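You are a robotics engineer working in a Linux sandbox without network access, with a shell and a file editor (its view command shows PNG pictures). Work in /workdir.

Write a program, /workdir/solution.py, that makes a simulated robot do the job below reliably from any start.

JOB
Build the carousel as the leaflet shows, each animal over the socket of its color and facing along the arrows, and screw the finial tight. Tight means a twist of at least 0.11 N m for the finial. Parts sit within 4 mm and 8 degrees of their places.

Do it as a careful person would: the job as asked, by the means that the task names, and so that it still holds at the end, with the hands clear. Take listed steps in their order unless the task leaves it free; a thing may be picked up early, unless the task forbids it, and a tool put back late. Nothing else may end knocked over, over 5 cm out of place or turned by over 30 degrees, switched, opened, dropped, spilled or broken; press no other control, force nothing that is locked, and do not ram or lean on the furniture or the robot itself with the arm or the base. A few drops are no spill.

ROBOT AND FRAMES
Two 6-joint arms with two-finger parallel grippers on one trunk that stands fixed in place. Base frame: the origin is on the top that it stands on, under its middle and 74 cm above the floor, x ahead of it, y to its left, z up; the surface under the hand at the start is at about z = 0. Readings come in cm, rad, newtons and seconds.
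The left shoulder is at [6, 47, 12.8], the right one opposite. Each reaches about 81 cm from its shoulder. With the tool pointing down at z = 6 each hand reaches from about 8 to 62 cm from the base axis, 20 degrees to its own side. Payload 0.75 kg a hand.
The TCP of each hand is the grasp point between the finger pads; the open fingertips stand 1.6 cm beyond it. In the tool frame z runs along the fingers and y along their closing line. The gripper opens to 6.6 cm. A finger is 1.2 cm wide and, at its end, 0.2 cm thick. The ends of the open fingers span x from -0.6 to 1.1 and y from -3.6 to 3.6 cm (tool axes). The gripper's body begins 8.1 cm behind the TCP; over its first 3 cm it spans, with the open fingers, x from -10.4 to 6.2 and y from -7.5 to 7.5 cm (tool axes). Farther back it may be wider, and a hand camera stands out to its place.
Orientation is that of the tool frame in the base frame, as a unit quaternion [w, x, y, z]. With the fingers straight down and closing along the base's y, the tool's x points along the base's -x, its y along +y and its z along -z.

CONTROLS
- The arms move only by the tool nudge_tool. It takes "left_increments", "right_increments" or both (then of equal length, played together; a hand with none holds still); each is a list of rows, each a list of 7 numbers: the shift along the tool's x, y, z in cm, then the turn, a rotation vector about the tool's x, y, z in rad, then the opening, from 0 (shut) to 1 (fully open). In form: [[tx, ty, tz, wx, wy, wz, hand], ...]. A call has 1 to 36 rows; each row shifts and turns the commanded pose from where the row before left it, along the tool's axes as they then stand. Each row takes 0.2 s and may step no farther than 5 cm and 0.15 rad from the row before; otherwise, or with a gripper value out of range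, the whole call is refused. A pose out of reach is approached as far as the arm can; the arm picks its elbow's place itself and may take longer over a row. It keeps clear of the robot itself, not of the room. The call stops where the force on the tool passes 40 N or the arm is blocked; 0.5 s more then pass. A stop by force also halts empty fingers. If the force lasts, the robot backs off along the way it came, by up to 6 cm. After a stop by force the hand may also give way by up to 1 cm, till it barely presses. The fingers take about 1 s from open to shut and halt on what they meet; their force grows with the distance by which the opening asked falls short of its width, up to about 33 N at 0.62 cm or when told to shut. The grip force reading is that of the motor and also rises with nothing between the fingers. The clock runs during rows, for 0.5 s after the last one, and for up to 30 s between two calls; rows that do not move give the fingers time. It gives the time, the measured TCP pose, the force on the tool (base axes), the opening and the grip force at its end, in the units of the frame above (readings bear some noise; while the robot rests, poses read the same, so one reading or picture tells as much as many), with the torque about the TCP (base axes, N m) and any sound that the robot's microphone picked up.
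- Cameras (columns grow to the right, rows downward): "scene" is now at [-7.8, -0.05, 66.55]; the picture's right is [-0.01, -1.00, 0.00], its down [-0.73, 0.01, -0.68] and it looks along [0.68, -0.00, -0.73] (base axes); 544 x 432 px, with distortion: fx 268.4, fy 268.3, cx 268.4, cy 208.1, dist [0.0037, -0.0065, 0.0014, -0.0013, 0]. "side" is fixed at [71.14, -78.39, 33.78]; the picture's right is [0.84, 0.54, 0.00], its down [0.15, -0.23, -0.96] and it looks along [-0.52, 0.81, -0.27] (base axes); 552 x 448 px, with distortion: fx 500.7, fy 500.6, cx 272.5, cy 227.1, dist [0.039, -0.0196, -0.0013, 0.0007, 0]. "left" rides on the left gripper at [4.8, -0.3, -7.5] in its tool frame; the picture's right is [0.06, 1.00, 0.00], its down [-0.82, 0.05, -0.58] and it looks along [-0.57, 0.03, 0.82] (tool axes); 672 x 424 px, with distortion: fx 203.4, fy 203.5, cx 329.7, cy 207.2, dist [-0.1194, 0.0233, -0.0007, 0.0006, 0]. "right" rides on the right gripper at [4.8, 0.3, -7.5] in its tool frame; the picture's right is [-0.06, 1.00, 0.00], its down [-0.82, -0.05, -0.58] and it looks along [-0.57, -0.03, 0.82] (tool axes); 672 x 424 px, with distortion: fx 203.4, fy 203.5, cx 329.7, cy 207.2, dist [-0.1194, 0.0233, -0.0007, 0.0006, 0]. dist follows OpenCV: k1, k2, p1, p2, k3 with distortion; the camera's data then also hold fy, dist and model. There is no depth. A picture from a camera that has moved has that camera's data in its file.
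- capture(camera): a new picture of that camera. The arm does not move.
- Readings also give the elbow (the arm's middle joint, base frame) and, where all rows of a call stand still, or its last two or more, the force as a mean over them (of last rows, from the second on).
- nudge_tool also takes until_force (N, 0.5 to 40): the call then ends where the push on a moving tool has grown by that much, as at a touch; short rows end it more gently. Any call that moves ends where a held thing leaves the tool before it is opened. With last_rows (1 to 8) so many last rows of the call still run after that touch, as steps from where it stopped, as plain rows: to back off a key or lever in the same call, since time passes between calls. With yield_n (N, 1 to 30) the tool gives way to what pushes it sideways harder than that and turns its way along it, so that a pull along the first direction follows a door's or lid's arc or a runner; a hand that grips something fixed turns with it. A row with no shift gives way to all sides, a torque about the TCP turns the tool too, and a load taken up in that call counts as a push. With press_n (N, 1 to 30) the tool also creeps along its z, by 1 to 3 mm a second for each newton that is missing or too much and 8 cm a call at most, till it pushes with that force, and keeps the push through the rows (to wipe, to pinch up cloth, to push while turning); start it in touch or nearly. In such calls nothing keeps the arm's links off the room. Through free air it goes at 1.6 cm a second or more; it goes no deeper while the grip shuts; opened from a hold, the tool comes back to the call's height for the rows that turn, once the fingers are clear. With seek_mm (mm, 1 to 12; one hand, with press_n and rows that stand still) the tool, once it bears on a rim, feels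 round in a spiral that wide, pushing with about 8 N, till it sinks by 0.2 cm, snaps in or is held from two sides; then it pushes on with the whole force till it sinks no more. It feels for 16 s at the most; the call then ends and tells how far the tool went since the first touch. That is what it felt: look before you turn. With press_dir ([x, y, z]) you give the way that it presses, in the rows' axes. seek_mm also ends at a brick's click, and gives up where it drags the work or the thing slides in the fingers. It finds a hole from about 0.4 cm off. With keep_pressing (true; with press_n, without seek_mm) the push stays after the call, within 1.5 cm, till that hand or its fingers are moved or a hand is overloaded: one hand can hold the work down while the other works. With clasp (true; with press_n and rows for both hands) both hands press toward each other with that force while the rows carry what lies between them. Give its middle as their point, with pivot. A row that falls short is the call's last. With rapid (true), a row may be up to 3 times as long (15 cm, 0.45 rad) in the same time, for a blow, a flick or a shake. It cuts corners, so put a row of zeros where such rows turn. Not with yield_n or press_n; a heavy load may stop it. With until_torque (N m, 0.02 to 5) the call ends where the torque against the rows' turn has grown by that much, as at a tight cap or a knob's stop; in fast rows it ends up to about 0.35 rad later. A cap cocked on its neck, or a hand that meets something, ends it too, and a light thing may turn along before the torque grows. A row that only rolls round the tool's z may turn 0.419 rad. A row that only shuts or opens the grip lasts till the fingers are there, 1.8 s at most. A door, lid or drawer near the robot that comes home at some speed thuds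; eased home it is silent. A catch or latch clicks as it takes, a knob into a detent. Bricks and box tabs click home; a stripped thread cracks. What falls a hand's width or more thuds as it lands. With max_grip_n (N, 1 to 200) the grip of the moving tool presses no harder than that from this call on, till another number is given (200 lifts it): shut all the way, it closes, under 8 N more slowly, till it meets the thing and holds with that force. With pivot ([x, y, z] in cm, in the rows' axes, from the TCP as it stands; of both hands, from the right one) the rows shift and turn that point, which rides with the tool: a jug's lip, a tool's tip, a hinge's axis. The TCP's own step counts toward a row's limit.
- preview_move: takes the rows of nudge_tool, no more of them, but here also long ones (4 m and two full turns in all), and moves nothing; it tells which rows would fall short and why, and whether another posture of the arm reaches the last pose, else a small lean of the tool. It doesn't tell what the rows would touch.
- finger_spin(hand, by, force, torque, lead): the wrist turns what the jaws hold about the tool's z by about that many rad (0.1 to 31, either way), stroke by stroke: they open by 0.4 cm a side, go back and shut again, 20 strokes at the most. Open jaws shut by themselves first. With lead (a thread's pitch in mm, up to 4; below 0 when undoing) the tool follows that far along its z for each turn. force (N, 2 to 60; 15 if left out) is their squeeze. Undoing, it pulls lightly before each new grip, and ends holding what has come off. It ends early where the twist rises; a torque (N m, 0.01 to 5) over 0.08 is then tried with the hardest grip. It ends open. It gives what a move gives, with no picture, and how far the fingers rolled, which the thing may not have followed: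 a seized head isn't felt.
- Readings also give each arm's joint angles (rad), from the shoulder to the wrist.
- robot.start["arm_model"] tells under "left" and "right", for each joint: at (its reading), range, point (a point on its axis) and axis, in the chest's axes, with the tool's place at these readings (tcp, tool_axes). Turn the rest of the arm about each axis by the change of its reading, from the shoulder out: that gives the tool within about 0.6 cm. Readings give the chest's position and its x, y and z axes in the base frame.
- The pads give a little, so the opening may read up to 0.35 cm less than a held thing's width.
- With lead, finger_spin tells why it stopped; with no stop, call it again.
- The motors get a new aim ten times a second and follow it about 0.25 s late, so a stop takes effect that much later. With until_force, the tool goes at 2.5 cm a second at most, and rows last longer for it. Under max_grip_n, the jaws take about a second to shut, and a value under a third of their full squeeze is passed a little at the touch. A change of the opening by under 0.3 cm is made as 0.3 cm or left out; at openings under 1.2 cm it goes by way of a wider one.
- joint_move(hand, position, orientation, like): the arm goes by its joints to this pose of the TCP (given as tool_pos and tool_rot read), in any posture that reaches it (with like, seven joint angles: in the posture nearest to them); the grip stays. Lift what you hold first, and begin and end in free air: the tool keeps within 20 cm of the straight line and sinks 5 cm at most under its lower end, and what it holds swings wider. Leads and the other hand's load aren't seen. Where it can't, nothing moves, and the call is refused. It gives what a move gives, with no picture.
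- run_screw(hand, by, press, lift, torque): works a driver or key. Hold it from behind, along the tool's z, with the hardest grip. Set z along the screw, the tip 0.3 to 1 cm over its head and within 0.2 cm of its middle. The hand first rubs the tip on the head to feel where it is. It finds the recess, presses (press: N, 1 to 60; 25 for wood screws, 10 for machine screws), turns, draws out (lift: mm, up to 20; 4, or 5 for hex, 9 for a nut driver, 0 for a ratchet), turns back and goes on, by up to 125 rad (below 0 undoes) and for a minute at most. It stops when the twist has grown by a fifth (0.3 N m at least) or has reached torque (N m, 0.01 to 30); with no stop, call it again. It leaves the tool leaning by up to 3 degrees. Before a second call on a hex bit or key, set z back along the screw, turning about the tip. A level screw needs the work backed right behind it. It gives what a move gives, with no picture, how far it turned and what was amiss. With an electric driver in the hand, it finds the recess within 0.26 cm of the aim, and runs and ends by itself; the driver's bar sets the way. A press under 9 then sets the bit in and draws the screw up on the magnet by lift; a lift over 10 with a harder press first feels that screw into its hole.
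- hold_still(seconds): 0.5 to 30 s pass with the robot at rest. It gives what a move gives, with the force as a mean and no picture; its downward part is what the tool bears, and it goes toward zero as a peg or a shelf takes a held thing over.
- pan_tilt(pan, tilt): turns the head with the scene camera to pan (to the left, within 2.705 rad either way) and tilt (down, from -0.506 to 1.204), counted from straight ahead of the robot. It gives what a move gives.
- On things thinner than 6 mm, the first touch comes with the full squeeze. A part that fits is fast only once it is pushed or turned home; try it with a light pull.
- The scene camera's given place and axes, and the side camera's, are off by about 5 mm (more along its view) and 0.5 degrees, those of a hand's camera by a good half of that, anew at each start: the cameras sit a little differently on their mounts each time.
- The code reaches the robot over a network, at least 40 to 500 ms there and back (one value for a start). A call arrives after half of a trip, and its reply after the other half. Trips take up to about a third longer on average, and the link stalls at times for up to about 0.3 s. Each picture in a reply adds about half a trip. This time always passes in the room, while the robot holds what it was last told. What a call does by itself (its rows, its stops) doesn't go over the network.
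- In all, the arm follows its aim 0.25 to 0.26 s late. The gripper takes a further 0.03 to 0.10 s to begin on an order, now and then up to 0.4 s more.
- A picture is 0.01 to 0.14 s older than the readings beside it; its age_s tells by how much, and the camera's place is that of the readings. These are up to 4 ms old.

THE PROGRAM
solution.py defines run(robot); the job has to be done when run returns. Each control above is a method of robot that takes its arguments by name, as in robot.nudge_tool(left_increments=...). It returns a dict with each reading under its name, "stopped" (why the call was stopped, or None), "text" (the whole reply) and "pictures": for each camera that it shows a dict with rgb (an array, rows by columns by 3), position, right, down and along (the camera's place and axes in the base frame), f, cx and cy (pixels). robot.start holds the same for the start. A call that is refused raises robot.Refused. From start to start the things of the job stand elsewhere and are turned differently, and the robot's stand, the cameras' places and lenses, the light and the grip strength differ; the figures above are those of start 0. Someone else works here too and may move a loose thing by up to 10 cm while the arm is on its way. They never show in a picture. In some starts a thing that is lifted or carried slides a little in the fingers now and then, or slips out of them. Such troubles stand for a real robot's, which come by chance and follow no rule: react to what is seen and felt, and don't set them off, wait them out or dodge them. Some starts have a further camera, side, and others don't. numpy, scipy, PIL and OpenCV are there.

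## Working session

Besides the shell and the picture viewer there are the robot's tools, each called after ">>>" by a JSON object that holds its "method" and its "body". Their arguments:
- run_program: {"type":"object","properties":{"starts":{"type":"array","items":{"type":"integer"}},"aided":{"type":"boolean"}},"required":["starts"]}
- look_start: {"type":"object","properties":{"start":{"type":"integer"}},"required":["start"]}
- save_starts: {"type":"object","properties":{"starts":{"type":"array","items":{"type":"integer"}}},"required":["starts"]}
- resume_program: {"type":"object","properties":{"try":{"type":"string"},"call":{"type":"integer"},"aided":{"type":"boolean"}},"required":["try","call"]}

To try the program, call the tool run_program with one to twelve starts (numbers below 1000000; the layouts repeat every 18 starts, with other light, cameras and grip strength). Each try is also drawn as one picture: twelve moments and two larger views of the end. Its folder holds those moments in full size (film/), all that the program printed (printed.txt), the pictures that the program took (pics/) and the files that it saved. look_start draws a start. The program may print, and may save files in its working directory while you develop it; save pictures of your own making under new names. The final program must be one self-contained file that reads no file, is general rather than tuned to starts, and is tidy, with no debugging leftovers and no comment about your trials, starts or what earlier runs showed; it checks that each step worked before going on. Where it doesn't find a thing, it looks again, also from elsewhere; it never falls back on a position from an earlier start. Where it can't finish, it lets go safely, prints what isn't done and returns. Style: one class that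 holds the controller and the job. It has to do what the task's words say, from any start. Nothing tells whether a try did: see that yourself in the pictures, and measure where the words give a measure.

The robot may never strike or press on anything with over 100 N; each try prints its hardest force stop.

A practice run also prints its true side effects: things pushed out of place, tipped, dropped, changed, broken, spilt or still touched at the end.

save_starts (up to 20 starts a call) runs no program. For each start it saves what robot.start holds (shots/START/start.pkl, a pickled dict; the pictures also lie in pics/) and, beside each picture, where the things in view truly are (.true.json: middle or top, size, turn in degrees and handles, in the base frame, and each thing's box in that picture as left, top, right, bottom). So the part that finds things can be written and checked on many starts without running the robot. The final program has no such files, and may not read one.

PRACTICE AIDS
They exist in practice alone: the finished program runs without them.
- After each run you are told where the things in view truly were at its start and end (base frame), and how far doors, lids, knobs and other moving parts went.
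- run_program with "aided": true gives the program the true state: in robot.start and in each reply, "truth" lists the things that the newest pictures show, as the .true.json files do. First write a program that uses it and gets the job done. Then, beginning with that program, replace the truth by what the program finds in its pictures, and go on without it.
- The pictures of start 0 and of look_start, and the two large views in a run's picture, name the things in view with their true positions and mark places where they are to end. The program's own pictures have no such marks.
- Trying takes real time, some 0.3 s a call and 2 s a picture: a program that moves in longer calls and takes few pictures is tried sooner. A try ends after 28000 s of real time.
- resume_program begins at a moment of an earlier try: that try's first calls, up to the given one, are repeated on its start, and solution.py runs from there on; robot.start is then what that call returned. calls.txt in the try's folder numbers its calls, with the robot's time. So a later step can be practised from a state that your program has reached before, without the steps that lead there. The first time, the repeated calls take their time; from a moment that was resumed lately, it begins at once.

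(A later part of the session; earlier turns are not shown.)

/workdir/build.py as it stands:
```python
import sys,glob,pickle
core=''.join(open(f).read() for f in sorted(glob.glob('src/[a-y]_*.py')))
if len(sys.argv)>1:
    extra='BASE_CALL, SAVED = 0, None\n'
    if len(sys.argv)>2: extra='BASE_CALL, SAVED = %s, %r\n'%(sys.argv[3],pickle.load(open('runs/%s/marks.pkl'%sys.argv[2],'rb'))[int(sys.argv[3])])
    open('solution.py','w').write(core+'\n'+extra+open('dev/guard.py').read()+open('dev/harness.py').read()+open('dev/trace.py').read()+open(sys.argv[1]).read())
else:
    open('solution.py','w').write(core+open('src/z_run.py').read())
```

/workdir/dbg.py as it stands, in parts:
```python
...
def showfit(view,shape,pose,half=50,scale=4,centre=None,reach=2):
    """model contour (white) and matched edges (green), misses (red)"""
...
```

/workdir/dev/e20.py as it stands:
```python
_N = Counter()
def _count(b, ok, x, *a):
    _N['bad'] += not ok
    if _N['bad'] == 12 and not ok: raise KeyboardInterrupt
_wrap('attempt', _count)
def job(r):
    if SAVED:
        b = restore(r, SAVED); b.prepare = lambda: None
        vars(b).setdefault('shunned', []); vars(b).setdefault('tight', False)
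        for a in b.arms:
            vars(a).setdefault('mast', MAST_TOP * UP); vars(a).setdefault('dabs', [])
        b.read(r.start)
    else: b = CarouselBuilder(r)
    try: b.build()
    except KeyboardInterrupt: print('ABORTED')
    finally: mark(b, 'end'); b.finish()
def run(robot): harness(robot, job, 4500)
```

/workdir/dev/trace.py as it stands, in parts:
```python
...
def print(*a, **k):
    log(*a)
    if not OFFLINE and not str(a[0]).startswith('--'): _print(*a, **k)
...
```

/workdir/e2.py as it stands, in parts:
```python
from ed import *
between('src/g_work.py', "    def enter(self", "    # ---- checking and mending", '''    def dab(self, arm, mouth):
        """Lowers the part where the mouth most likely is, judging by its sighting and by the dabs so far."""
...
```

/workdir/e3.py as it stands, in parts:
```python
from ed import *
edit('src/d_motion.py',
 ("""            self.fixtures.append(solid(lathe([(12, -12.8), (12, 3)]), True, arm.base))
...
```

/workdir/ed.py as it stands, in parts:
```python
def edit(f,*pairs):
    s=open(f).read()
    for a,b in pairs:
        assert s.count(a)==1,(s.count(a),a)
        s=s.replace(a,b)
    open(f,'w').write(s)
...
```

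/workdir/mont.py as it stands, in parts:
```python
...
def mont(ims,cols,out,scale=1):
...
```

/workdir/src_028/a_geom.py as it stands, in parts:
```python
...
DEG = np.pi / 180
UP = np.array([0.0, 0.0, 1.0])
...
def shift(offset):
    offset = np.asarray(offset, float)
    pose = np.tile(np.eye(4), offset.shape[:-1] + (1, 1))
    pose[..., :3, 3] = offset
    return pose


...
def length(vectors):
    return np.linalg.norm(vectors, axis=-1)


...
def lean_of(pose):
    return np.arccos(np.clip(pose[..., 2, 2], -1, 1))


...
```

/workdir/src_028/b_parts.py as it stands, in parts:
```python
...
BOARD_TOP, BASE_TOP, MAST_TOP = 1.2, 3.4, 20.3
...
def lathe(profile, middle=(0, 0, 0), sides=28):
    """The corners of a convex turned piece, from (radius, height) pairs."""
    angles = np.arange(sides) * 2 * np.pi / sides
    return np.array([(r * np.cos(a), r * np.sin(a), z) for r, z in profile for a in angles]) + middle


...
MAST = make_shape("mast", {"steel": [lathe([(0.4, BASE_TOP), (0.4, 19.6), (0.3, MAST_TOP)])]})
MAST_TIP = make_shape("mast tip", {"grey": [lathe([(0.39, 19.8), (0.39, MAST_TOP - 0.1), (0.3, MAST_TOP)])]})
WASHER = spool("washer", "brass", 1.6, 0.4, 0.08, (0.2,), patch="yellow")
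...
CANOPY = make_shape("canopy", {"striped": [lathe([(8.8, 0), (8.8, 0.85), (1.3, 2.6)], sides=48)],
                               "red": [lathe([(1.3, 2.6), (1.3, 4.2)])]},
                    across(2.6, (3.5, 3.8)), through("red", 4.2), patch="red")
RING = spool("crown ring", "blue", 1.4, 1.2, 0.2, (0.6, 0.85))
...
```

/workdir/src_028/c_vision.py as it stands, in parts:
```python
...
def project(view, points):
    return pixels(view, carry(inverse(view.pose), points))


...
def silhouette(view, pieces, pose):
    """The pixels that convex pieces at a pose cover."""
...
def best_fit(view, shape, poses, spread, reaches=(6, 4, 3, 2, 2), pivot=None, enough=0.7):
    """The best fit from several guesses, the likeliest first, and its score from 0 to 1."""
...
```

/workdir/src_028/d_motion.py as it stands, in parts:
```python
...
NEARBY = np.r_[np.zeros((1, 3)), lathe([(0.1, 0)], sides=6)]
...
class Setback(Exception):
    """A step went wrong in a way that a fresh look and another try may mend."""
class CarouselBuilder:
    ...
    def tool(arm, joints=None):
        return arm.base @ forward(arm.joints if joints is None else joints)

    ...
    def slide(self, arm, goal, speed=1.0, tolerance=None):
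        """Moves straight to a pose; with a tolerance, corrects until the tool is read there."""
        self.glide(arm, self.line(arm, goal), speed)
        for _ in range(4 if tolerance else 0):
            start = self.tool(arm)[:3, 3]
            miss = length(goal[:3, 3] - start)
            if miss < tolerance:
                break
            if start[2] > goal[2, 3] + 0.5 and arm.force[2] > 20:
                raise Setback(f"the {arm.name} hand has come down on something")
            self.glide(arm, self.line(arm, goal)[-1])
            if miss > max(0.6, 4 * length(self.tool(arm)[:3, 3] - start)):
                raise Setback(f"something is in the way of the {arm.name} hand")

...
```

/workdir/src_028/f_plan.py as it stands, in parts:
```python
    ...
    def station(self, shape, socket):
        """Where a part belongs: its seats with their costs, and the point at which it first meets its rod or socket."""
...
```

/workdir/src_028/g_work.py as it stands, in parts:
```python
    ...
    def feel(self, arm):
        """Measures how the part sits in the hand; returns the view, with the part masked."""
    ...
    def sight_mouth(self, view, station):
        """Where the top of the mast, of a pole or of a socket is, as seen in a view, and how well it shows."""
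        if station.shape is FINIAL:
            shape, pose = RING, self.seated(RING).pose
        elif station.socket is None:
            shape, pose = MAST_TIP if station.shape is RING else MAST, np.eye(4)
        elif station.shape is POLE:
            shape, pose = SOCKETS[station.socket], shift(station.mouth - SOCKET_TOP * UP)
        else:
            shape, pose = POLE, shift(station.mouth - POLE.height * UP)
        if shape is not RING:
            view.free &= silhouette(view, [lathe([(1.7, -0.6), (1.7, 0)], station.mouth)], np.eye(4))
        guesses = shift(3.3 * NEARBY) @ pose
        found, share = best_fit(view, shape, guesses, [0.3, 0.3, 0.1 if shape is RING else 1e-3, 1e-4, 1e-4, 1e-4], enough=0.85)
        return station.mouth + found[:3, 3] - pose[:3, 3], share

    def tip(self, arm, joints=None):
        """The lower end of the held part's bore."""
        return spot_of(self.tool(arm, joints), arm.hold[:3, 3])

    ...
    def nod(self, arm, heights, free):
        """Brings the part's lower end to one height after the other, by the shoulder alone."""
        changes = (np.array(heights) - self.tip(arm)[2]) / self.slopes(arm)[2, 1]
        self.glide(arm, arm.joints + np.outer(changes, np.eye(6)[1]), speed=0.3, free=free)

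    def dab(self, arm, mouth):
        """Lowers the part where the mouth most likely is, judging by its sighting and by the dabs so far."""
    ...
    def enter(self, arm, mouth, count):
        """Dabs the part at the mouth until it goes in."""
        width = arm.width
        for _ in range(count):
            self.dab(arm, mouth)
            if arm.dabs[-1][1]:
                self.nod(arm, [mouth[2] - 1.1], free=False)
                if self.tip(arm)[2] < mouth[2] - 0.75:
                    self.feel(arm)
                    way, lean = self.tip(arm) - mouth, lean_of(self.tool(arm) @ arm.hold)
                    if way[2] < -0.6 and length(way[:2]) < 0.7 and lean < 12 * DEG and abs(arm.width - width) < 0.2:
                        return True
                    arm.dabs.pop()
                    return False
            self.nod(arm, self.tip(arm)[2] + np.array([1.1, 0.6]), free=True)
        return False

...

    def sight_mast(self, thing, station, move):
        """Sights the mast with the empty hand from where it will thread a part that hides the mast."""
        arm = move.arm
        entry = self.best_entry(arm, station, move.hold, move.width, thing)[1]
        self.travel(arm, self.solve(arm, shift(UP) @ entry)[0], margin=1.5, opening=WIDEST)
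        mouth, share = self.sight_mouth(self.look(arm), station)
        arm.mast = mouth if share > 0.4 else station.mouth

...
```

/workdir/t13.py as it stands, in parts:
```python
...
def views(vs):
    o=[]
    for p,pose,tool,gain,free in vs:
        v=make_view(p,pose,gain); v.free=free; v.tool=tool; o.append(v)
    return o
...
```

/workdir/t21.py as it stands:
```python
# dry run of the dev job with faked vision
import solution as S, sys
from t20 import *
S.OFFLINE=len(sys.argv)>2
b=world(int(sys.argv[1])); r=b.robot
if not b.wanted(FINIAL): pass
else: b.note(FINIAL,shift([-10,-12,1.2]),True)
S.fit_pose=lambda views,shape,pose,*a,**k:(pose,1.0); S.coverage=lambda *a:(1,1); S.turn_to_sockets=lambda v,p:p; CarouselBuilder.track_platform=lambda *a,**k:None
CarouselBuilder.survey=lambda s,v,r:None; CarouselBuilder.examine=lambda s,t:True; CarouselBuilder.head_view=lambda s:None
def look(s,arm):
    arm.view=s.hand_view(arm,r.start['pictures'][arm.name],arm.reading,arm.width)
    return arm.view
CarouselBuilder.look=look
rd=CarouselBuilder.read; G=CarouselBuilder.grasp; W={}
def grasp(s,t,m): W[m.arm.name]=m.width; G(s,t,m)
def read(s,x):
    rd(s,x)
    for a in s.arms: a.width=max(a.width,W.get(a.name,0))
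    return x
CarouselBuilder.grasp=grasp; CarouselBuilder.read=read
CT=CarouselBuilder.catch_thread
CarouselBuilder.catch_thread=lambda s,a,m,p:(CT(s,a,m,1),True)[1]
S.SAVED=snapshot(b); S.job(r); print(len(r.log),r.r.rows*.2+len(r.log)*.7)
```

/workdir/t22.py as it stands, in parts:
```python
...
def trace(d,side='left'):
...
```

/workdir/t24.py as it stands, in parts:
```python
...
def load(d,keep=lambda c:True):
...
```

View /workdir/v/b.png

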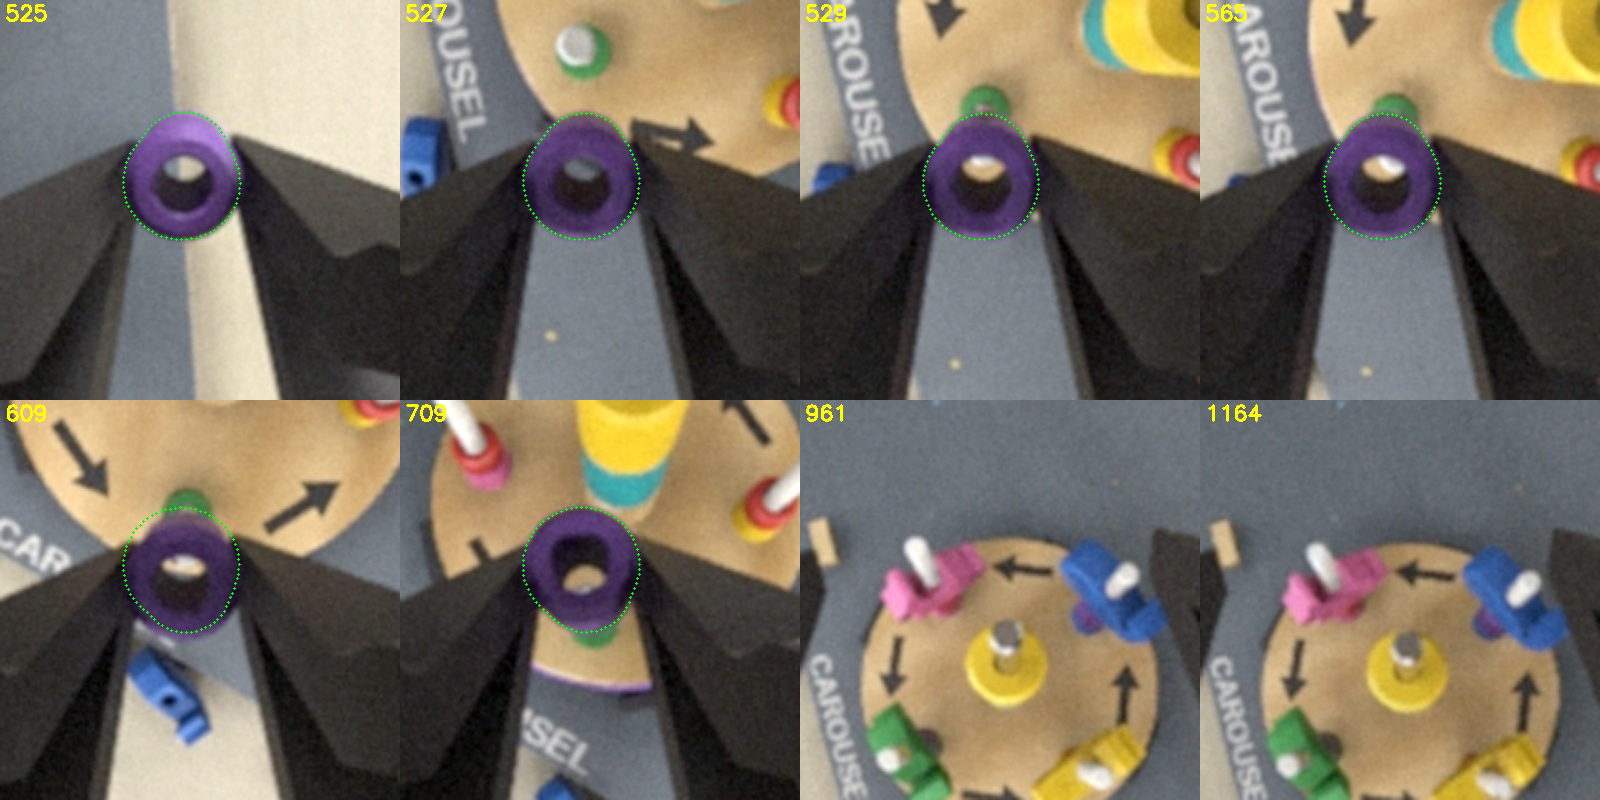

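View /workdir/v/a.png

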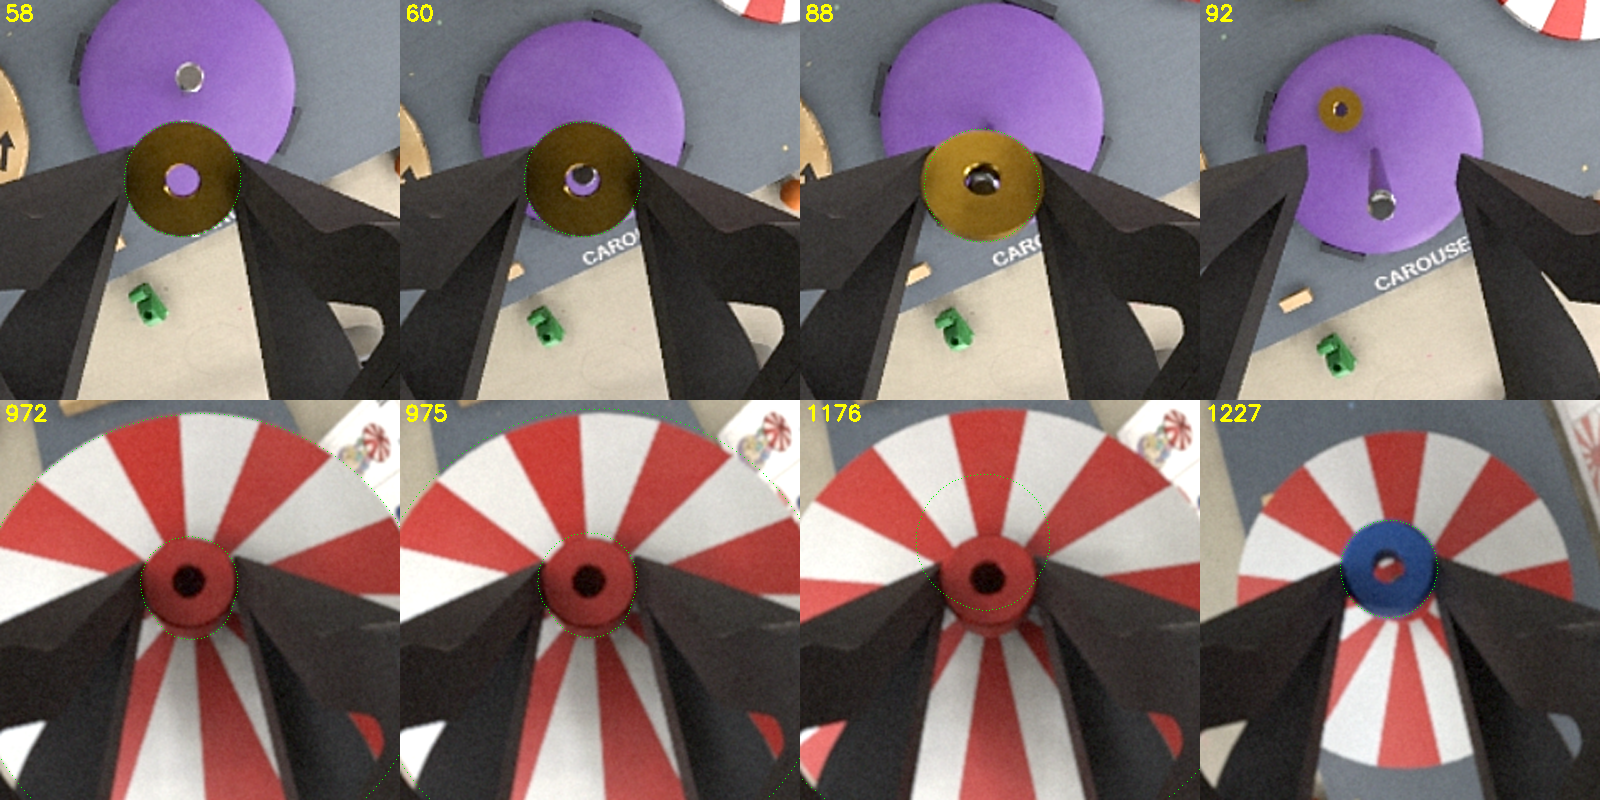

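```bash
cd /workdir && cat > t60.py <<'E'
# insertion statistics from traces
import glob,re,collections,numpy as np,sys
rows=[]
for f in sorted(glob.glob('runs/02[3-9]_*/trace.txt')+glob.glob('runs/03*_*/trace.txt')):
    cur=None
    for l in open(f):
        if l.startswith('--'): name=re.match(r'-- (.*?) (None|blue|pink|green|yellow)? ?call (\d+)',l)
        if l.startswith(' plan'):
            m=re.match(r' plan (\w+) cost (\S+) w (\S+) tilt (\d+)',l); cur=dict(run=f[5:-10],name=name[1],call=name[3],arm=m[1],tilt=int(m[4]),rounds=[],mouth=[],ok=False); rows.append(cur)
        if cur and l.startswith('  mouth'): cur['mouth'].append([float(x) for x in re.findall(r'-?[\d.]+',l)])
        if cur and l.startswith('  enter'):
            d=np.array([[float(x) for x in g.split()] for g in re.findall(r'\[(.*?)\]',l)]); cur['rounds'].append(d); cur['ok']='True' in l
rows=[r for r in rows if r['rounds']]
if __name__=='__main__':
    G=collections.defaultdict(list)
    for r in rows: G[r['name'] if r['name'] not in('rabbit','duck','whale','snail') else 'animal',r['tilt']].append(r)
    for k in sorted(G):
        g=G[k]; n=[sum(len(d) for d in r['rounds']) for r in g]
        off=np.array([r['rounds'][-1][-1][:2] for r in g if r['ok']]).reshape(-1,2)
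        print(k,len(g),'rounds',dict(sorted(collections.Counter(len(r['rounds']) if r['ok'] else 9 for r in g).items())),'nods %.1f'%np.mean(n),'rms',np.sqrt((off**2).mean(0)).round(1) if len(off) else '')
E
python3 t60.py; (for s in 0 1 4 7 9 10 12 13 14 16; do timeout 300 python3 t24.py 028_start$s >/dev/null 2>&1; done; echo done > v/collected) > /dev/null 2>&1 &
```

```text
('animal', 0) 1 rounds {1: 1} nods 2.0 rms [0.5 2.7]
('animal', 8) 3 rounds {1: 3} nods 2.7 rms [0.6 1.5]
('animal', 15) 2 rounds {1: 2} nods 3.0 rms [1.2 1.5]
('animal', 22) 5 rounds {1: 2, 2: 3} nods 5.6 rms [1.1 1. ]
('animal', 30) 16 rounds {1: 14, 2: 2} nods 3.1 rms [0.8 0.7]
('animal', 38) 77 rounds {1: 69, 2: 8} nods 3.1 rms [0.9 1. ]
('animal', 45) 1 rounds {1: 1} nods 2.0 rms [0.9 0.2]
('animal', 52) 2 rounds {1: 1, 2: 1} nods 4.5 rms [0.4 0.8]
('animal', 60) 2 rounds {1: 1, 2: 1} nods 4.5 rms [0.2 0.3]
('canopy', 38) 7 rounds {1: 7} nods 2.9 rms [0.8 0.8]
('canopy', 45) 22 rounds {1: 13, 2: 4, 3: 1, 4: 2, 9: 2} nods 9.0 rms [1.1 1. ]
('crown ring', 15) 6 rounds {1: 6} nods 3.2 rms [0.4 1.1]
('crown ring', 38) 21 rounds {1: 17, 2: 2, 9: 2} nods 5.3 rms [0.9 1.2]
('crown ring', 45) 1 rounds {1: 1} nods 2.0 rms [0.4 0.2]
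('finial', 15) 16 rounds {1: 15, 9: 1} nods 3.1 rms [1.9 2.6]
('finial', 22) 1 rounds {1: 1} nods 2.0 rms [2.2 0.3]
('finial', 30) 1 rounds {1: 1} nods 2.0 rms [1.1 1.1]
('finial', 38) 2 rounds {1: 2} nods 4.0 rms [4.2 0.8]
('finial', 45) 5 rounds {1: 5} nods 2.0 rms [2.7 1.2]
('finial', 52) 1 rounds {9: 1} nods 10.0 rms 
('long bead', 15) 14 rounds {1: 10, 2: 3, 9: 1} nods 5.7 rms [0.9 1.1]
('long bead', 38) 28 rounds {1: 26, 2: 2} nods 3.2 rms [0.7 0.8]
('long bead', 45) 12 rounds {1: 7, 2: 4, 3: 1} nods 6.6 rms [0.7 1.1]
('long bead', 52) 4 rounds {1: 3, 2: 1} nods 5.2 rms [1.  1.1]
('platform', 45) 29 rounds {1: 26, 2: 3} nods 4.2 rms [0.6 0.8]
('pole', 45) 116 rounds {1: 108, 2: 6, 3: 2} nods 3.0 rms [1.3 1.5]
('short bead', 15) 35 rounds {1: 32, 2: 2, 3: 1} nods 3.2 rms [1.  1.1]
('short bead', 22) 1 rounds {1: 1} nods 2.0 rms [1.2 1.5]
('short bead', 38) 14 rounds {1: 10, 2: 4} nods 5.0 rms [0.8 1.3]
('short bead', 45) 8 rounds {1: 8} nods 3.4 rms [1.1 1. ]
('teal drum', 15) 2 rounds {1: 2} nods 2.0 rms [0.9 1.2]
('teal drum', 38) 4 rounds {1: 3, 2: 1} nods 3.2 rms [0.9 1. ]
('teal drum', 45) 23 rounds {1: 23} nods 3.1 rms [0.6 0.9]
('washer', 15) 13 rounds {1: 12, 2: 1} nods 5.9 rms [0.6 0.6]
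('washer', 38) 1 rounds {1: 1} nods 3.0 rms [0.3 0.9]
('washer', 45) 16 rounds {1: 16} nods 2.9 rms [0.6 0.9]
('yellow drum', 45) 29 rounds {1: 29} nods 2.9 rms [0.7 1.1]
```

```bash
cd /workdir && for i in $(seq 110); do [ -f v/collected ] && break; sleep 5; done; ls runs/028_*/views.pkl; cat > t61.py <<'E'
# mast sightings vs where the part really entered
import glob,re,sys,os
from t24 import *; from dbg import *; from solution import *
from t60 import rows
ims=[]; names=sys.argv[1].split(',')
for run in sorted({r['run'] for r in rows}):
    if not os.path.exists('runs/%s/views.pkl'%run): continue
    rs=[r for r in rows if r['run']==run and r['name'] in names]
    V=load(run,lambda c:any(0<c-int(r['call'])<45 for r in rs))
    for r in rs:
        c=min([c for c in V if c>int(r['call']) and V[c].by=='sight_mast'],default=None)
        if c is None: continue
        v=V[c]; free=v.free.copy(); out=[]
        for shape in (MAST,MAST_TIP):
            v.free=free&silhouette(v,[lathe([(1.7,-0.6),(1.7,0)],MAST_TOP*UP)],np.eye(4))
            f,sh=best_fit(v,shape,shift(3.3*NEARBY),[0.3,0.3,1e-3,1e-4,1e-4,1e-4],enough=0.85); out.append((f[:2,3]*10,sh))
            im=showfit(v,shape,f,18,3.3,project(v,[MAST_TOP*UP])[0]); cv2.putText(im,'%s'%(run[2:3]+run[9:]),(2,14),0,.5,(0,255,255),1); ims.append(im)
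        truth=np.array(r['mouth'][0][:2])+r['rounds'][-1][-1][:2]
        print(run,r['name'],r['arm'],r['tilt'],'rounds',len(r['rounds']),r['ok'],'entry',truth.round(1),'| MAST',out[0][0].round(1),'%.2f'%out[0][1],'| TIP',out[1][0].round(1),'%.2f'%out[1][1],'| err %.1f %.1f %.1f'%(length(out[0][0]-truth),length(out[1][0]-truth),length(truth)),flush=True)
mont(ims,12,'v/a.png')
E
timeout 500 python3 t61.py canopy
```

```text
runs/028_start0/views.pkl
runs/028_start1/views.pkl
runs/028_start10/views.pkl
runs/028_start12/views.pkl
runs/028_start13/views.pkl
runs/028_start3/views.pkl
runs/028_start4/views.pkl
runs/028_start7/views.pkl
runs/028_start9/views.pkl
024_start1 canopy right 45 rounds 1 True entry [-1.3 -4.8] | MAST [-1.1 -3.5] 0.57 | TIP [-2.  -4.6] 0.78 | err 1.3 0.7 5.0
024_start11 canopy right 38 rounds 1 True entry [ 0.2 -1.6] | MAST [ 0.6 -2.8] 0.60 | TIP [ 0.7 -3.5] 0.58 | err 1.3 2.0 1.6
024_start13 canopy right 38 rounds 1 True entry [ 0.1 -3.3] | MAST [-0.6 -2.9] 0.61 | TIP [-0.1 -3.5] 0.61 | err 0.8 0.3 3.3
024_start15 canopy right 45 rounds 1 True entry [-0.2 -0.8] | MAST [ 0.1 -2.6] 0.55 | TIP [-0.4 -3.4] 0.76 | err 1.9 2.6 0.8
024_start17 canopy right 45 rounds 1 True entry [-1.  -3.5] | MAST [-0.8 -3.7] 0.61 | TIP [-0.7 -4.3] 0.67 | err 0.3 0.9 3.6
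024_start2 canopy right 45 rounds 1 True entry [ 0.2 -1.2] | MAST [ 1.  -2.1] 0.52 | TIP [ 0.7 -2.7] 0.73 | err 1.3 1.6 1.2
024_start5 canopy right 45 rounds 2 True entry [ 2.8 -3.7] | MAST [ 0.5 -2.2] 0.56 | TIP [ 0.6 -3. ] 0.72 | err 2.7 2.3 4.6
024_start6 canopy right 38 rounds 1 True entry [-1.3 -3.3] | MAST [-1.  -4.5] 0.70 | TIP [-1.9 -4.6] 0.51 | err 1.2 1.5 3.5
024_start7 canopy right 45 rounds 2 True entry [-0.8 -2.7] | MAST [ 0.2 -2.9] 0.46 | TIP [-0.  -3.5] 0.75 | err 1.1 1.1 2.8
024_start8 canopy right 45 rounds 1 True entry [ 1.8 -1.6] | MAST [ 1.6 -1.3] 0.45 | TIP [ 1.6 -1.8] 0.64 | err 0.4 0.3 2.4
028_start0 canopy right 45 rounds 1 True entry [ 0.2 -3.8] | MAST [-0.8 -3.8] 0.59 | TIP [-1.7 -4. ] 0.58 | err 1.0 1.9 3.8
028_start1 canopy right 45 rounds 1 True entry [ 2.  -2.4] | MAST [ 2.2 -1.3] 0.50 | TIP [ 1.5 -2. ] 0.76 | err 1.2 0.7 3.1
028_start10 canopy right 38 rounds 1 True entry [ 0.1 -4. ] | MAST [-0.7 -3.8] 0.53 | TIP [-1.5 -4.8] 0.54 | err 0.8 1.8 4.0
028_start12 canopy right 45 rounds 1 True entry [ 1.1 -2.3] | MAST [-0.4 -3. ] 0.52 | TIP [-0.7 -3.6] 0.66 | err 1.7 2.2 2.5
028_start13 canopy right 38 rounds 1 True entry [ 0.3 -3.1] | MAST [ 0.1 -3.6] 0.74 | TIP [ 0.2 -4.1] 0.48 | err 0.5 1.0 3.1
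028_start3 canopy right 45 rounds 4 False entry [-8.5 -1.2] | MAST [-5.3 -3.9] 0.51 | TIP [ 0.8 -3.3] 0.66 | err 4.2 9.6 8.6
028_start3 canopy right 45 rounds 1 True entry [ 1.9 -2.4] | MAST [ 1.1 -2.1] 0.43 | TIP [ 0.9 -3.1] 0.72 | err 0.8 1.3 3.1
028_start4 canopy right 45 rounds 1 True entry [-1.2 -2.3] | MAST [-0.4 -3.5] 0.58 | TIP [-1.1 -4. ] 0.78 | err 1.5 1.7 2.6
028_start7 canopy right 45 rounds 2 True entry [-0.3 -2.4] | MAST [ 0.2 -3.8] 0.57 | TIP [-0.6 -4.2] 0.72 | err 1.5 1.8 2.4
028_start9 canopy right 38 rounds 1 True entry [-0.5 -3.7] | MAST [-1.1 -3.4] 0.78 | TIP [-0.9 -3.7] 0.38 | err 0.7 0.4 3.7
```

View /workdir/v/a.png

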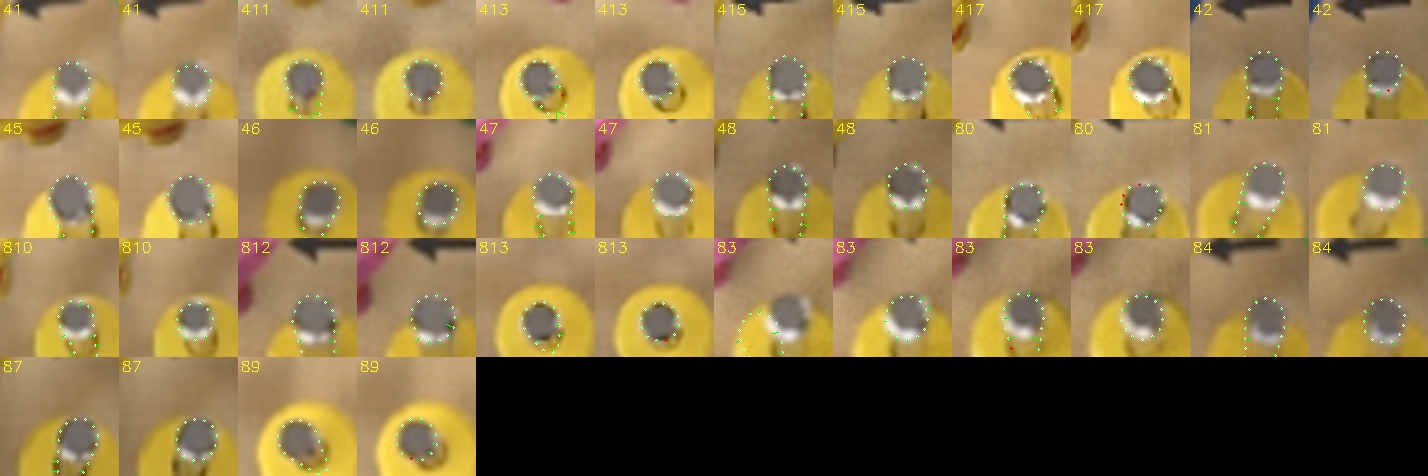

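```bash
cd /workdir && python3 - <<'E'
from t60 import rows
import numpy as np
for r in rows:
    n=sum(len(d) for d in r['rounds'])
    if r['name'] in('canopy','washer','platform','crown ring') and n>4 and r['run']>'024':
        print(r['run'],r['name'],r['arm'],r['tilt'],' || '.join(' '.join('(%.0f,%.0f|%.1f)'%tuple(x) for x in d) for d in r['rounds'][:2]))
E
```

```text
024_start11 washer left 15 (-0,-1|1.5) (-1,0|-5.4) (-0,-1|-6.4) (-1,-0|-6.5) (-0,-1|-6.5) (-0,-0|-7.3) (0,-1|-11.0)
024_start11 platform left 45 (1,-1|1.3) (0,0|-5.1) (1,-0|-6.8) (-0,-1|-5.5) (-1,-1|-10.5)
024_start13 crown ring right 15 (-2,2|1.6) (-1,0|-4.2) (-1,-0|-6.4) (-1,0|-5.9) (-1,-0|-9.0)
024_start15 washer left 15 (0,1|-7.1) (1,1|-7.3) (-0,-1|-6.6) (-1,-0|-7.2) (-0,-1|-6.6) (-0,-1|-7.2) (0,0|-6.7) (0,-0|-14.6)
024_start15 crown ring right 38 (-0,-1|0.5) (0,1|0.5) (1,-0|0.7) (-1,2|-6.0) (-1,2|-12.7)
024_start17 canopy right 45 (-0,-0|-2.1) (0,-1|-6.2) (0,-1|-6.5) (0,0|-3.9) (0,0|-6.2) (0,0|-4.5) (0,0|-6.6) (-1,-0|-6.2) (-0,0|-12.6)
024_start5 canopy right 45 (-0,-0|1.2) (3,1|1.3) (0,0|1.4) (-1,0|1.3) (2,-1|-4.4) (2,-1|-5.7) || (2,-2|-6.6) (2,-2|-8.0)
024_start6 crown ring right 38 (1,-0|-0.2) (0,-2|-0.4) (-0,-0|-0.1) (1,3|-0.2) (-1,0|-0.1) || (-0,1|-0.5) (2,1|-0.5) (-2,-2|-0.1) (-2,2|-0.4) (2,1|-0.4) (-3,0|-0.1)
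024_start7 canopy right 45 (-0,-0|1.9) (0,0|2.2) (-1,-1|2.1) (-2,2|-5.8) (-2,2|-5.9) (-1,2|-4.9) (-1,2|-5.8) || (-1,1|-4.2) (-1,0|-9.0)
024_start7 crown ring right 38 (-1,0|1.6) (1,1|1.5) (1,0|1.7) (0,-2|1.8) (-1,1|-7.3) (-1,2|-11.7)
024_start8 washer left 45 (0,0|-2.7) (0,-2|-3.2) (2,-2|-3.5) (0,-1|-7.0) (0,-1|-11.3)
028_start0 platform left 45 (-0,0|0.9) (0,-1|1.1) (-0,1|-6.1) (-0,1|-6.2) (-0,1|-6.2) (0,-0|-15.2)
028_start0 canopy right 45 (0,-1|1.0) (-1,0|1.5) (1,-1|-6.7) (1,-0|-6.7) (1,1|-4.1) (1,0|-6.3) (1,-0|-4.0) (1,-0|-9.8)
028_start1 platform left 45 (-0,-1|1.5) (1,-2|-0.3) (-0,0|-6.6) (-0,0|-6.6) (2,-0|-6.5) (1,-0|-9.2)
028_start1 crown ring right 38 (-2,-1|-0.6) (-1,-0|-0.8) (1,0|-0.3) (0,1|-0.2) (-0,-1|-7.2) (-0,-1|-10.4)
028_start10 washer left 15 (0,-1|-4.5) (1,-1|-7.4) (-0,0|-5.7) (0,0|-6.9) (-0,0|-6.1) (-0,-0|-7.4) (-0,-0|-4.9) (-0,-0|-10.9)
028_start10 platform left 45 (-0,0|0.3) (-0,-0|0.2) (1,-1|1.0) (-1,1|-6.0) (-1,1|-7.1) (-1,1|-6.2) (-0,0|-7.2) || (-0,1|-5.4) (-0,1|-8.6)
028_start13 platform left 45 (-0,0|0.0) (1,-1|0.8) (-0,-0|-4.4) (-1,0|-7.0) (-1,-0|-5.3) (-1,-1|-7.0) (-1,-0|-6.7) (-0,-2|-6.5) || (-0,1|-7.1) (-0,0|-7.0) (-0,1|-6.6) (-0,0|-7.3) (-0,-0|-5.6) (-0,-0|-12.9)
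028_start3 washer left 15 (-0,-2|-1.7) (-1,-0|-5.5) (-1,-0|-7.1) (-1,0|-4.1) (-1,-0|-6.5) (-0,-0|-3.8) (-1,-0|-6.8) (-1,-0|-5.4) (-1,0|-7.7)
028_start3 washer left 15 (-1,-2|-2.2) (-1,-1|-6.8) (-1,-1|-7.2) (-0,0|-6.8) (0,-1|-8.1)
028_start3 canopy right 45 (-0,0|1.8) (1,0|1.6) (1,-0|1.7) (-2,-2|1.9) (-2,-0|1.6) || (-2,2|1.7) (1,-1|1.7) (0,2|1.6) (-0,-2|1.7) (2,1|1.8) (-1,0|2.0)
028_start3 canopy right 45 (1,-2|-4.9) (1,-1|-6.0) (0,0|-5.6) (0,1|-6.1) (-0,0|-2.4) (0,-0|-7.3) (1,-0|-9.9)
028_start3 crown ring right 38 (1,-1|-2.6) (-0,1|-0.1) (0,-1|-1.1) (-1,0|-0.1) (2,2|-0.2)
028_start7 canopy right 45 (1,-0|1.4) (-0,-1|1.4) (-0,-1|1.3) (-1,1|-6.7) (-1,1|-6.7) (0,2|-5.0) (-0,2|-6.7) || (-1,2|-6.6) (-0,1|-9.4)
028_start7 crown ring right 38 (-0,-0|0.9) (1,1|1.2) (-1,2|-4.9) (-1,2|-6.8) (-1,1|-6.8) (-0,2|-10.9)
028_start9 washer left 15 (-1,-0|-4.4) (-0,-0|-6.5) (-1,-0|-4.1) (-1,-0|-6.5) (0,-0|-5.4) (0,-1|-9.5)
028_start9 platform left 45 (-0,-0|0.7) (2,1|1.1) (-0,0|0.3) (1,-1|1.1) (-0,1|-6.6) (-1,0|-10.9)
```

```bash
cd /workdir && cat ed.py && python3 - <<'E'
from ed import *
edit('src/g_work.py',
("shape, pose = MAST_TIP if station.shape is RING else MAST, np.eye(4)","shape, pose = MAST_TIP if station.shape in (CANOPY, RING) else MAST, np.eye(4)"),
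("""        width = arm.width
        for _ in range(count):
            self.dab(arm, mouth)
            if arm.dabs[-1][1]:
                self.nod(arm, [mouth[2] - 1.1], free=False)
                if self.tip(arm)[2] < mouth[2] - 0.75:
                    self.feel(arm)
                    way, lean = self.tip(arm) - mouth, lean_of(self.tool(arm) @ arm.hold)
                    if way[2] < -0.6 and length(way[:2]) < 0.7 and lean < 12 * DEG and abs(arm.width - width) < 0.2:
                        return True
""","""        width, hold = arm.width, arm.hold
        for _ in range(count):
            self.dab(arm, mouth)
            if arm.dabs[-1][1]:
                self.nod(arm, [mouth[2] - 1.15], free=False)
                if self.tip(arm)[2] < mouth[2] - 0.85:
                    self.feel(arm)
                    way, lean = self.tip(arm) - mouth, lean_of(self.tool(arm) @ arm.hold)
                    slip = length(arm.hold[:3, 3] - hold[:3, 3]) * (arm.load.shape is WASHER) + abs(arm.width - width)
                    if way[2] < -0.7 and length(way[:2]) < 0.7 and lean < 12 * DEG and slip < 0.17:
                        return True
"""))
edit('src/d_motion.py',
("""            if miss < tolerance:
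                break
            if start[2] > goal[2, 3] + 0.5 and arm.force[2] > 20:
                raise Setback(f"the {arm.name} hand has come down on something")
""","""            landed = arm.force[2] > 17 and start[2] > goal[2, 3] + 0.1
            if landed and miss > 0.55:
                raise Setback(f"the {arm.name} hand has come down on something")
            if landed or miss < tolerance:
                break
"""))
E
sed -i "s/_N\['bad'\] == 12/_N['bad'] == 25/" dev/e20.py
cat > t62.py <<'E'
# force readings after plain moves in free air (before a capture), by run
import pickle,glob,numpy as np
F=[]
for f in sorted(glob.glob('runs/028_*/log.pkl')):
    st,log=pickle.load(open(f,'rb'))
    for i,(n,k,x) in enumerate(log[:-1]):
        if n=='nudge_tool' and not isinstance(x,str) and log[i+1][0]=='capture':
            h='left' if 'left_increments' in k else 'right'
            F.append((x[h+'_force'][2],f[9:-8],i+1))
    del log
F.sort(reverse=True); print(len(F),F[:25]); print(np.percentile([f[0] for f in F],[50,90,99]))
E
python3 t62.py
```

```text
def edit(f,*pairs):
    s=open(f).read()
    for a,b in pairs:
        assert s.count(a)==1,(s.count(a),a)
        s=s.replace(a,b)
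    open(f,'w').write(s)
def between(f,a,b,new):
    s=open(f).read(); i=s.index(a); j=s.index(b,i) if b else len(s)
    open(f,'w').write(s[:i]+new+s[j:])
2319 [(7.4, 'start14', 922), (6.8, 'start13', 866), (6.8, 'start10', 943), (6.2, 'start0', 831), (5.7, 'start1', 129), (5.6, 'start16', 841), (5.6, 'start12', 702), (5.2, 'start0', 155), (5.0, 'start4', 140), (4.6, 'start9', 833), (4.6, 'start10', 739), (4.4, 'start4', 15), (4.4, 'start3', 934), (4.4, 'start3', 145), (4.4, 'start16', 46), (4.3, 'start4', 682), (4.3, 'start4', 33), (4.3, 'start14', 506), (4.3, 'start12', 616), (4.2, 'start4', 221), (4.2, 'start4', 62), (4.2, 'start3', 97), (4.2, 'start0', 11), (4.1, 'start9', 195), (4.1, 'start7', 459)]
[-1.   3.2  4.1]
```

```bash
cd /workdir && python3 - <<'E'
from ed import *
edit('src/g_work.py',
("""                    slip = length(arm.hold[:3, 3] - hold[:3, 3]) * (arm.load.shape is WASHER) + abs(arm.width - width)
                    if way[2] < -0.7 and length(way[:2]) < 0.7 and lean < 12 * DEG and slip < 0.17:
""","""                    tipped = arm.load.shape is WASHER and length(arm.hold[:3, 3] - hold[:3, 3]) > 0.15
                    if way[2] < -0.7 and length(way[:2]) < 0.7 and lean < 12 * DEG and abs(arm.width - width) < 0.2 and not tipped:
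"""))
edit('src/d_motion.py',("arm.force[2] > 17","arm.force[2] > 13"))
E
grep -h -A1 "^  feel" runs/02[48]_*/trace.txt | grep -B1 "enter True" | grep feel | awk '{gsub(/[\[\]]/,""); d=sqrt($3*$3+$5*$5); if(d>1.0) print}' | head -20; grep -A12 -h "^-- washer" runs/02[348]_*/trace.txt | grep -B1 "enter True" | grep feel
```

```text
  feel 442 1.4 -0.1 1.2 -0.1 0.9 -0.1 sh 0.64 w 1.76
  feel 222 -1.7 0.1 -1.5 0.0 0.2 0.0 sh 0.93 w 2.70
  feel 400 3.1 0.1 0.1 -0.0 -8.0 -0.0 sh 0.59 w 1.69
  feel 823 2.0 0.3 0.5 -0.1 1.9 -0.1 sh 0.77 w 2.51
  feel 168 -1.0 -0.0 -1.0 -0.1 1.9 -0.1 sh 0.86 w 2.68
  feel 164 -1.6 0.0 -1.0 -0.1 5.2 -0.0 sh 0.77 w 2.70
  feel 803 -1.3 -0.0 -0.5 0.0 -2.2 0.0 sh 0.66 w 2.52
  feel 88 -2.0 -0.1 -0.0 -0.0 0.1 -0.0 sh 0.46 w 2.88
  feel 297 1.4 -0.0 -0.0 -0.3 -3.8 -0.3 sh 0.89 w 2.71
  feel 740 -1.1 -0.1 1.3 0.3 0.3 0.2 sh 0.65 w 1.54
  feel 65 [-0.1 0.1 0.1 -0.0 0.1 -0.0] sh 0.55 w 2.85
  feel 75 [0.8 0.0 -0.1 -0.0 0.3 -0.0] sh 0.63 w 2.88
  feel 75 [-0.0 0.0 0.2 -0.1 0.1 -0.0] sh 0.59 w 2.87
  feel 79 [0.0 0.0 -0.1 -0.0 -0.2 0.0] sh 0.41 w 2.88
  feel 74 [-0.1 0.1 0.5 -0.0 -0.0 0.0] sh 0.70 w 2.88
  feel 100 [0.0 -0.0 -0.1 0.0 -0.2 0.0] sh 0.39 w 2.86
  feel 75 [-0.0 0.0 0.2 -0.0 -0.1 -0.0] sh 0.49 w 2.88
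  feel 78 [-0.0 -0.1 0.1 -0.0 -0.0 -0.0] sh 0.21 w 2.85
  feel 85 [-0.1 -0.0 0.1 0.0 -0.1 0.0] sh 0.34 w 2.86
  feel 77 [-0.1 0.0 0.2 -0.0 0.1 -0.0] sh 0.42 w 2.86
  feel 79 [0.0 -0.0 0.1 -0.0 0.0 -0.0] sh 0.59 w 2.89
  feel 80 [0.0 -0.0 0.1 -0.0 -0.1 0.0] sh 0.27 w 2.87
  feel 67 [-0.1 0.1 0.2 -0.0 -0.0 -0.0] sh 0.71 w 2.85
  feel 77 [-0.1 0.0 0.4 -0.0 -0.1 -0.0] sh 0.58 w 2.85
  feel 76 [-0.3 0.0 0.4 -0.0 0.1 -0.0] sh 0.53 w 2.86
  feel 76 [-0.1 0.0 0.1 0.0 0.1 -0.0] sh 0.65 w 2.86
  feel 75 [-0.1 0.0 0.3 -0.0 0.1 -0.0] sh 0.65 w 2.86
  feel 76 [-0.1 0.0 0.5 -0.0 -0.2 0.0] sh 0.64 w 2.86
  feel 65 [-0.1 0.1 0.2 -0.0 0.2 0.0] sh 0.55 w 2.88
  feel 78 [-0.0 0.1 -0.0 0.0 -0.1 -0.0] sh 0.33 w 2.88
  feel 89 [-0.1 0.1 -0.1 -0.0 -0.0 -0.0] sh 0.20 w 2.85
  feel 81 [-0.0 0.0 0.3 0.0 -0.1 0.0] sh 0.61 w 2.88
  feel 80 [-0.1 0.0 0.2 -0.0 -0.0 -0.0] sh 0.22 w 2.86
  feel 80 [-0.0 0.0 0.1 0.0 0.0 0.0] sh 0.75 w 2.89
  feel 78 [-0.1 0.0 0.4 -0.0 0.0 -0.0] sh 0.55 w 2.87
  feel 88 [-2.0 -0.1 -0.0 -0.0 0.1 -0.0] sh 0.46 w 2.88
  feel 170 [-0.0 0.1 0.5 -0.0 -0.1 -0.0] sh 0.22 w 3.06
  feel 73 [-0.1 -0.0 0.2 -0.0 0.0 -0.0] sh 0.58 w 2.88
  feel 72 [-0.0 0.0 0.2 0.0 -0.0 0.0] sh 0.67 w 2.86
  feel 79 [-0.0 0.0 0.1 0.0 -0.1 0.0] sh 0.42 w 2.88
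```

```bash
cd /workdir && python3 build.py dev/e20.py && cp -r src src_029 && (timeout 550 python3 t21.py 0 | tail -3); df -h /workdir | tail -1
```

```text
Setback: the finial is not tight on the ring
Not done: screwing the finial tight
2134 3697.8
/dev/vda        252G   14G   68G  17% /
```

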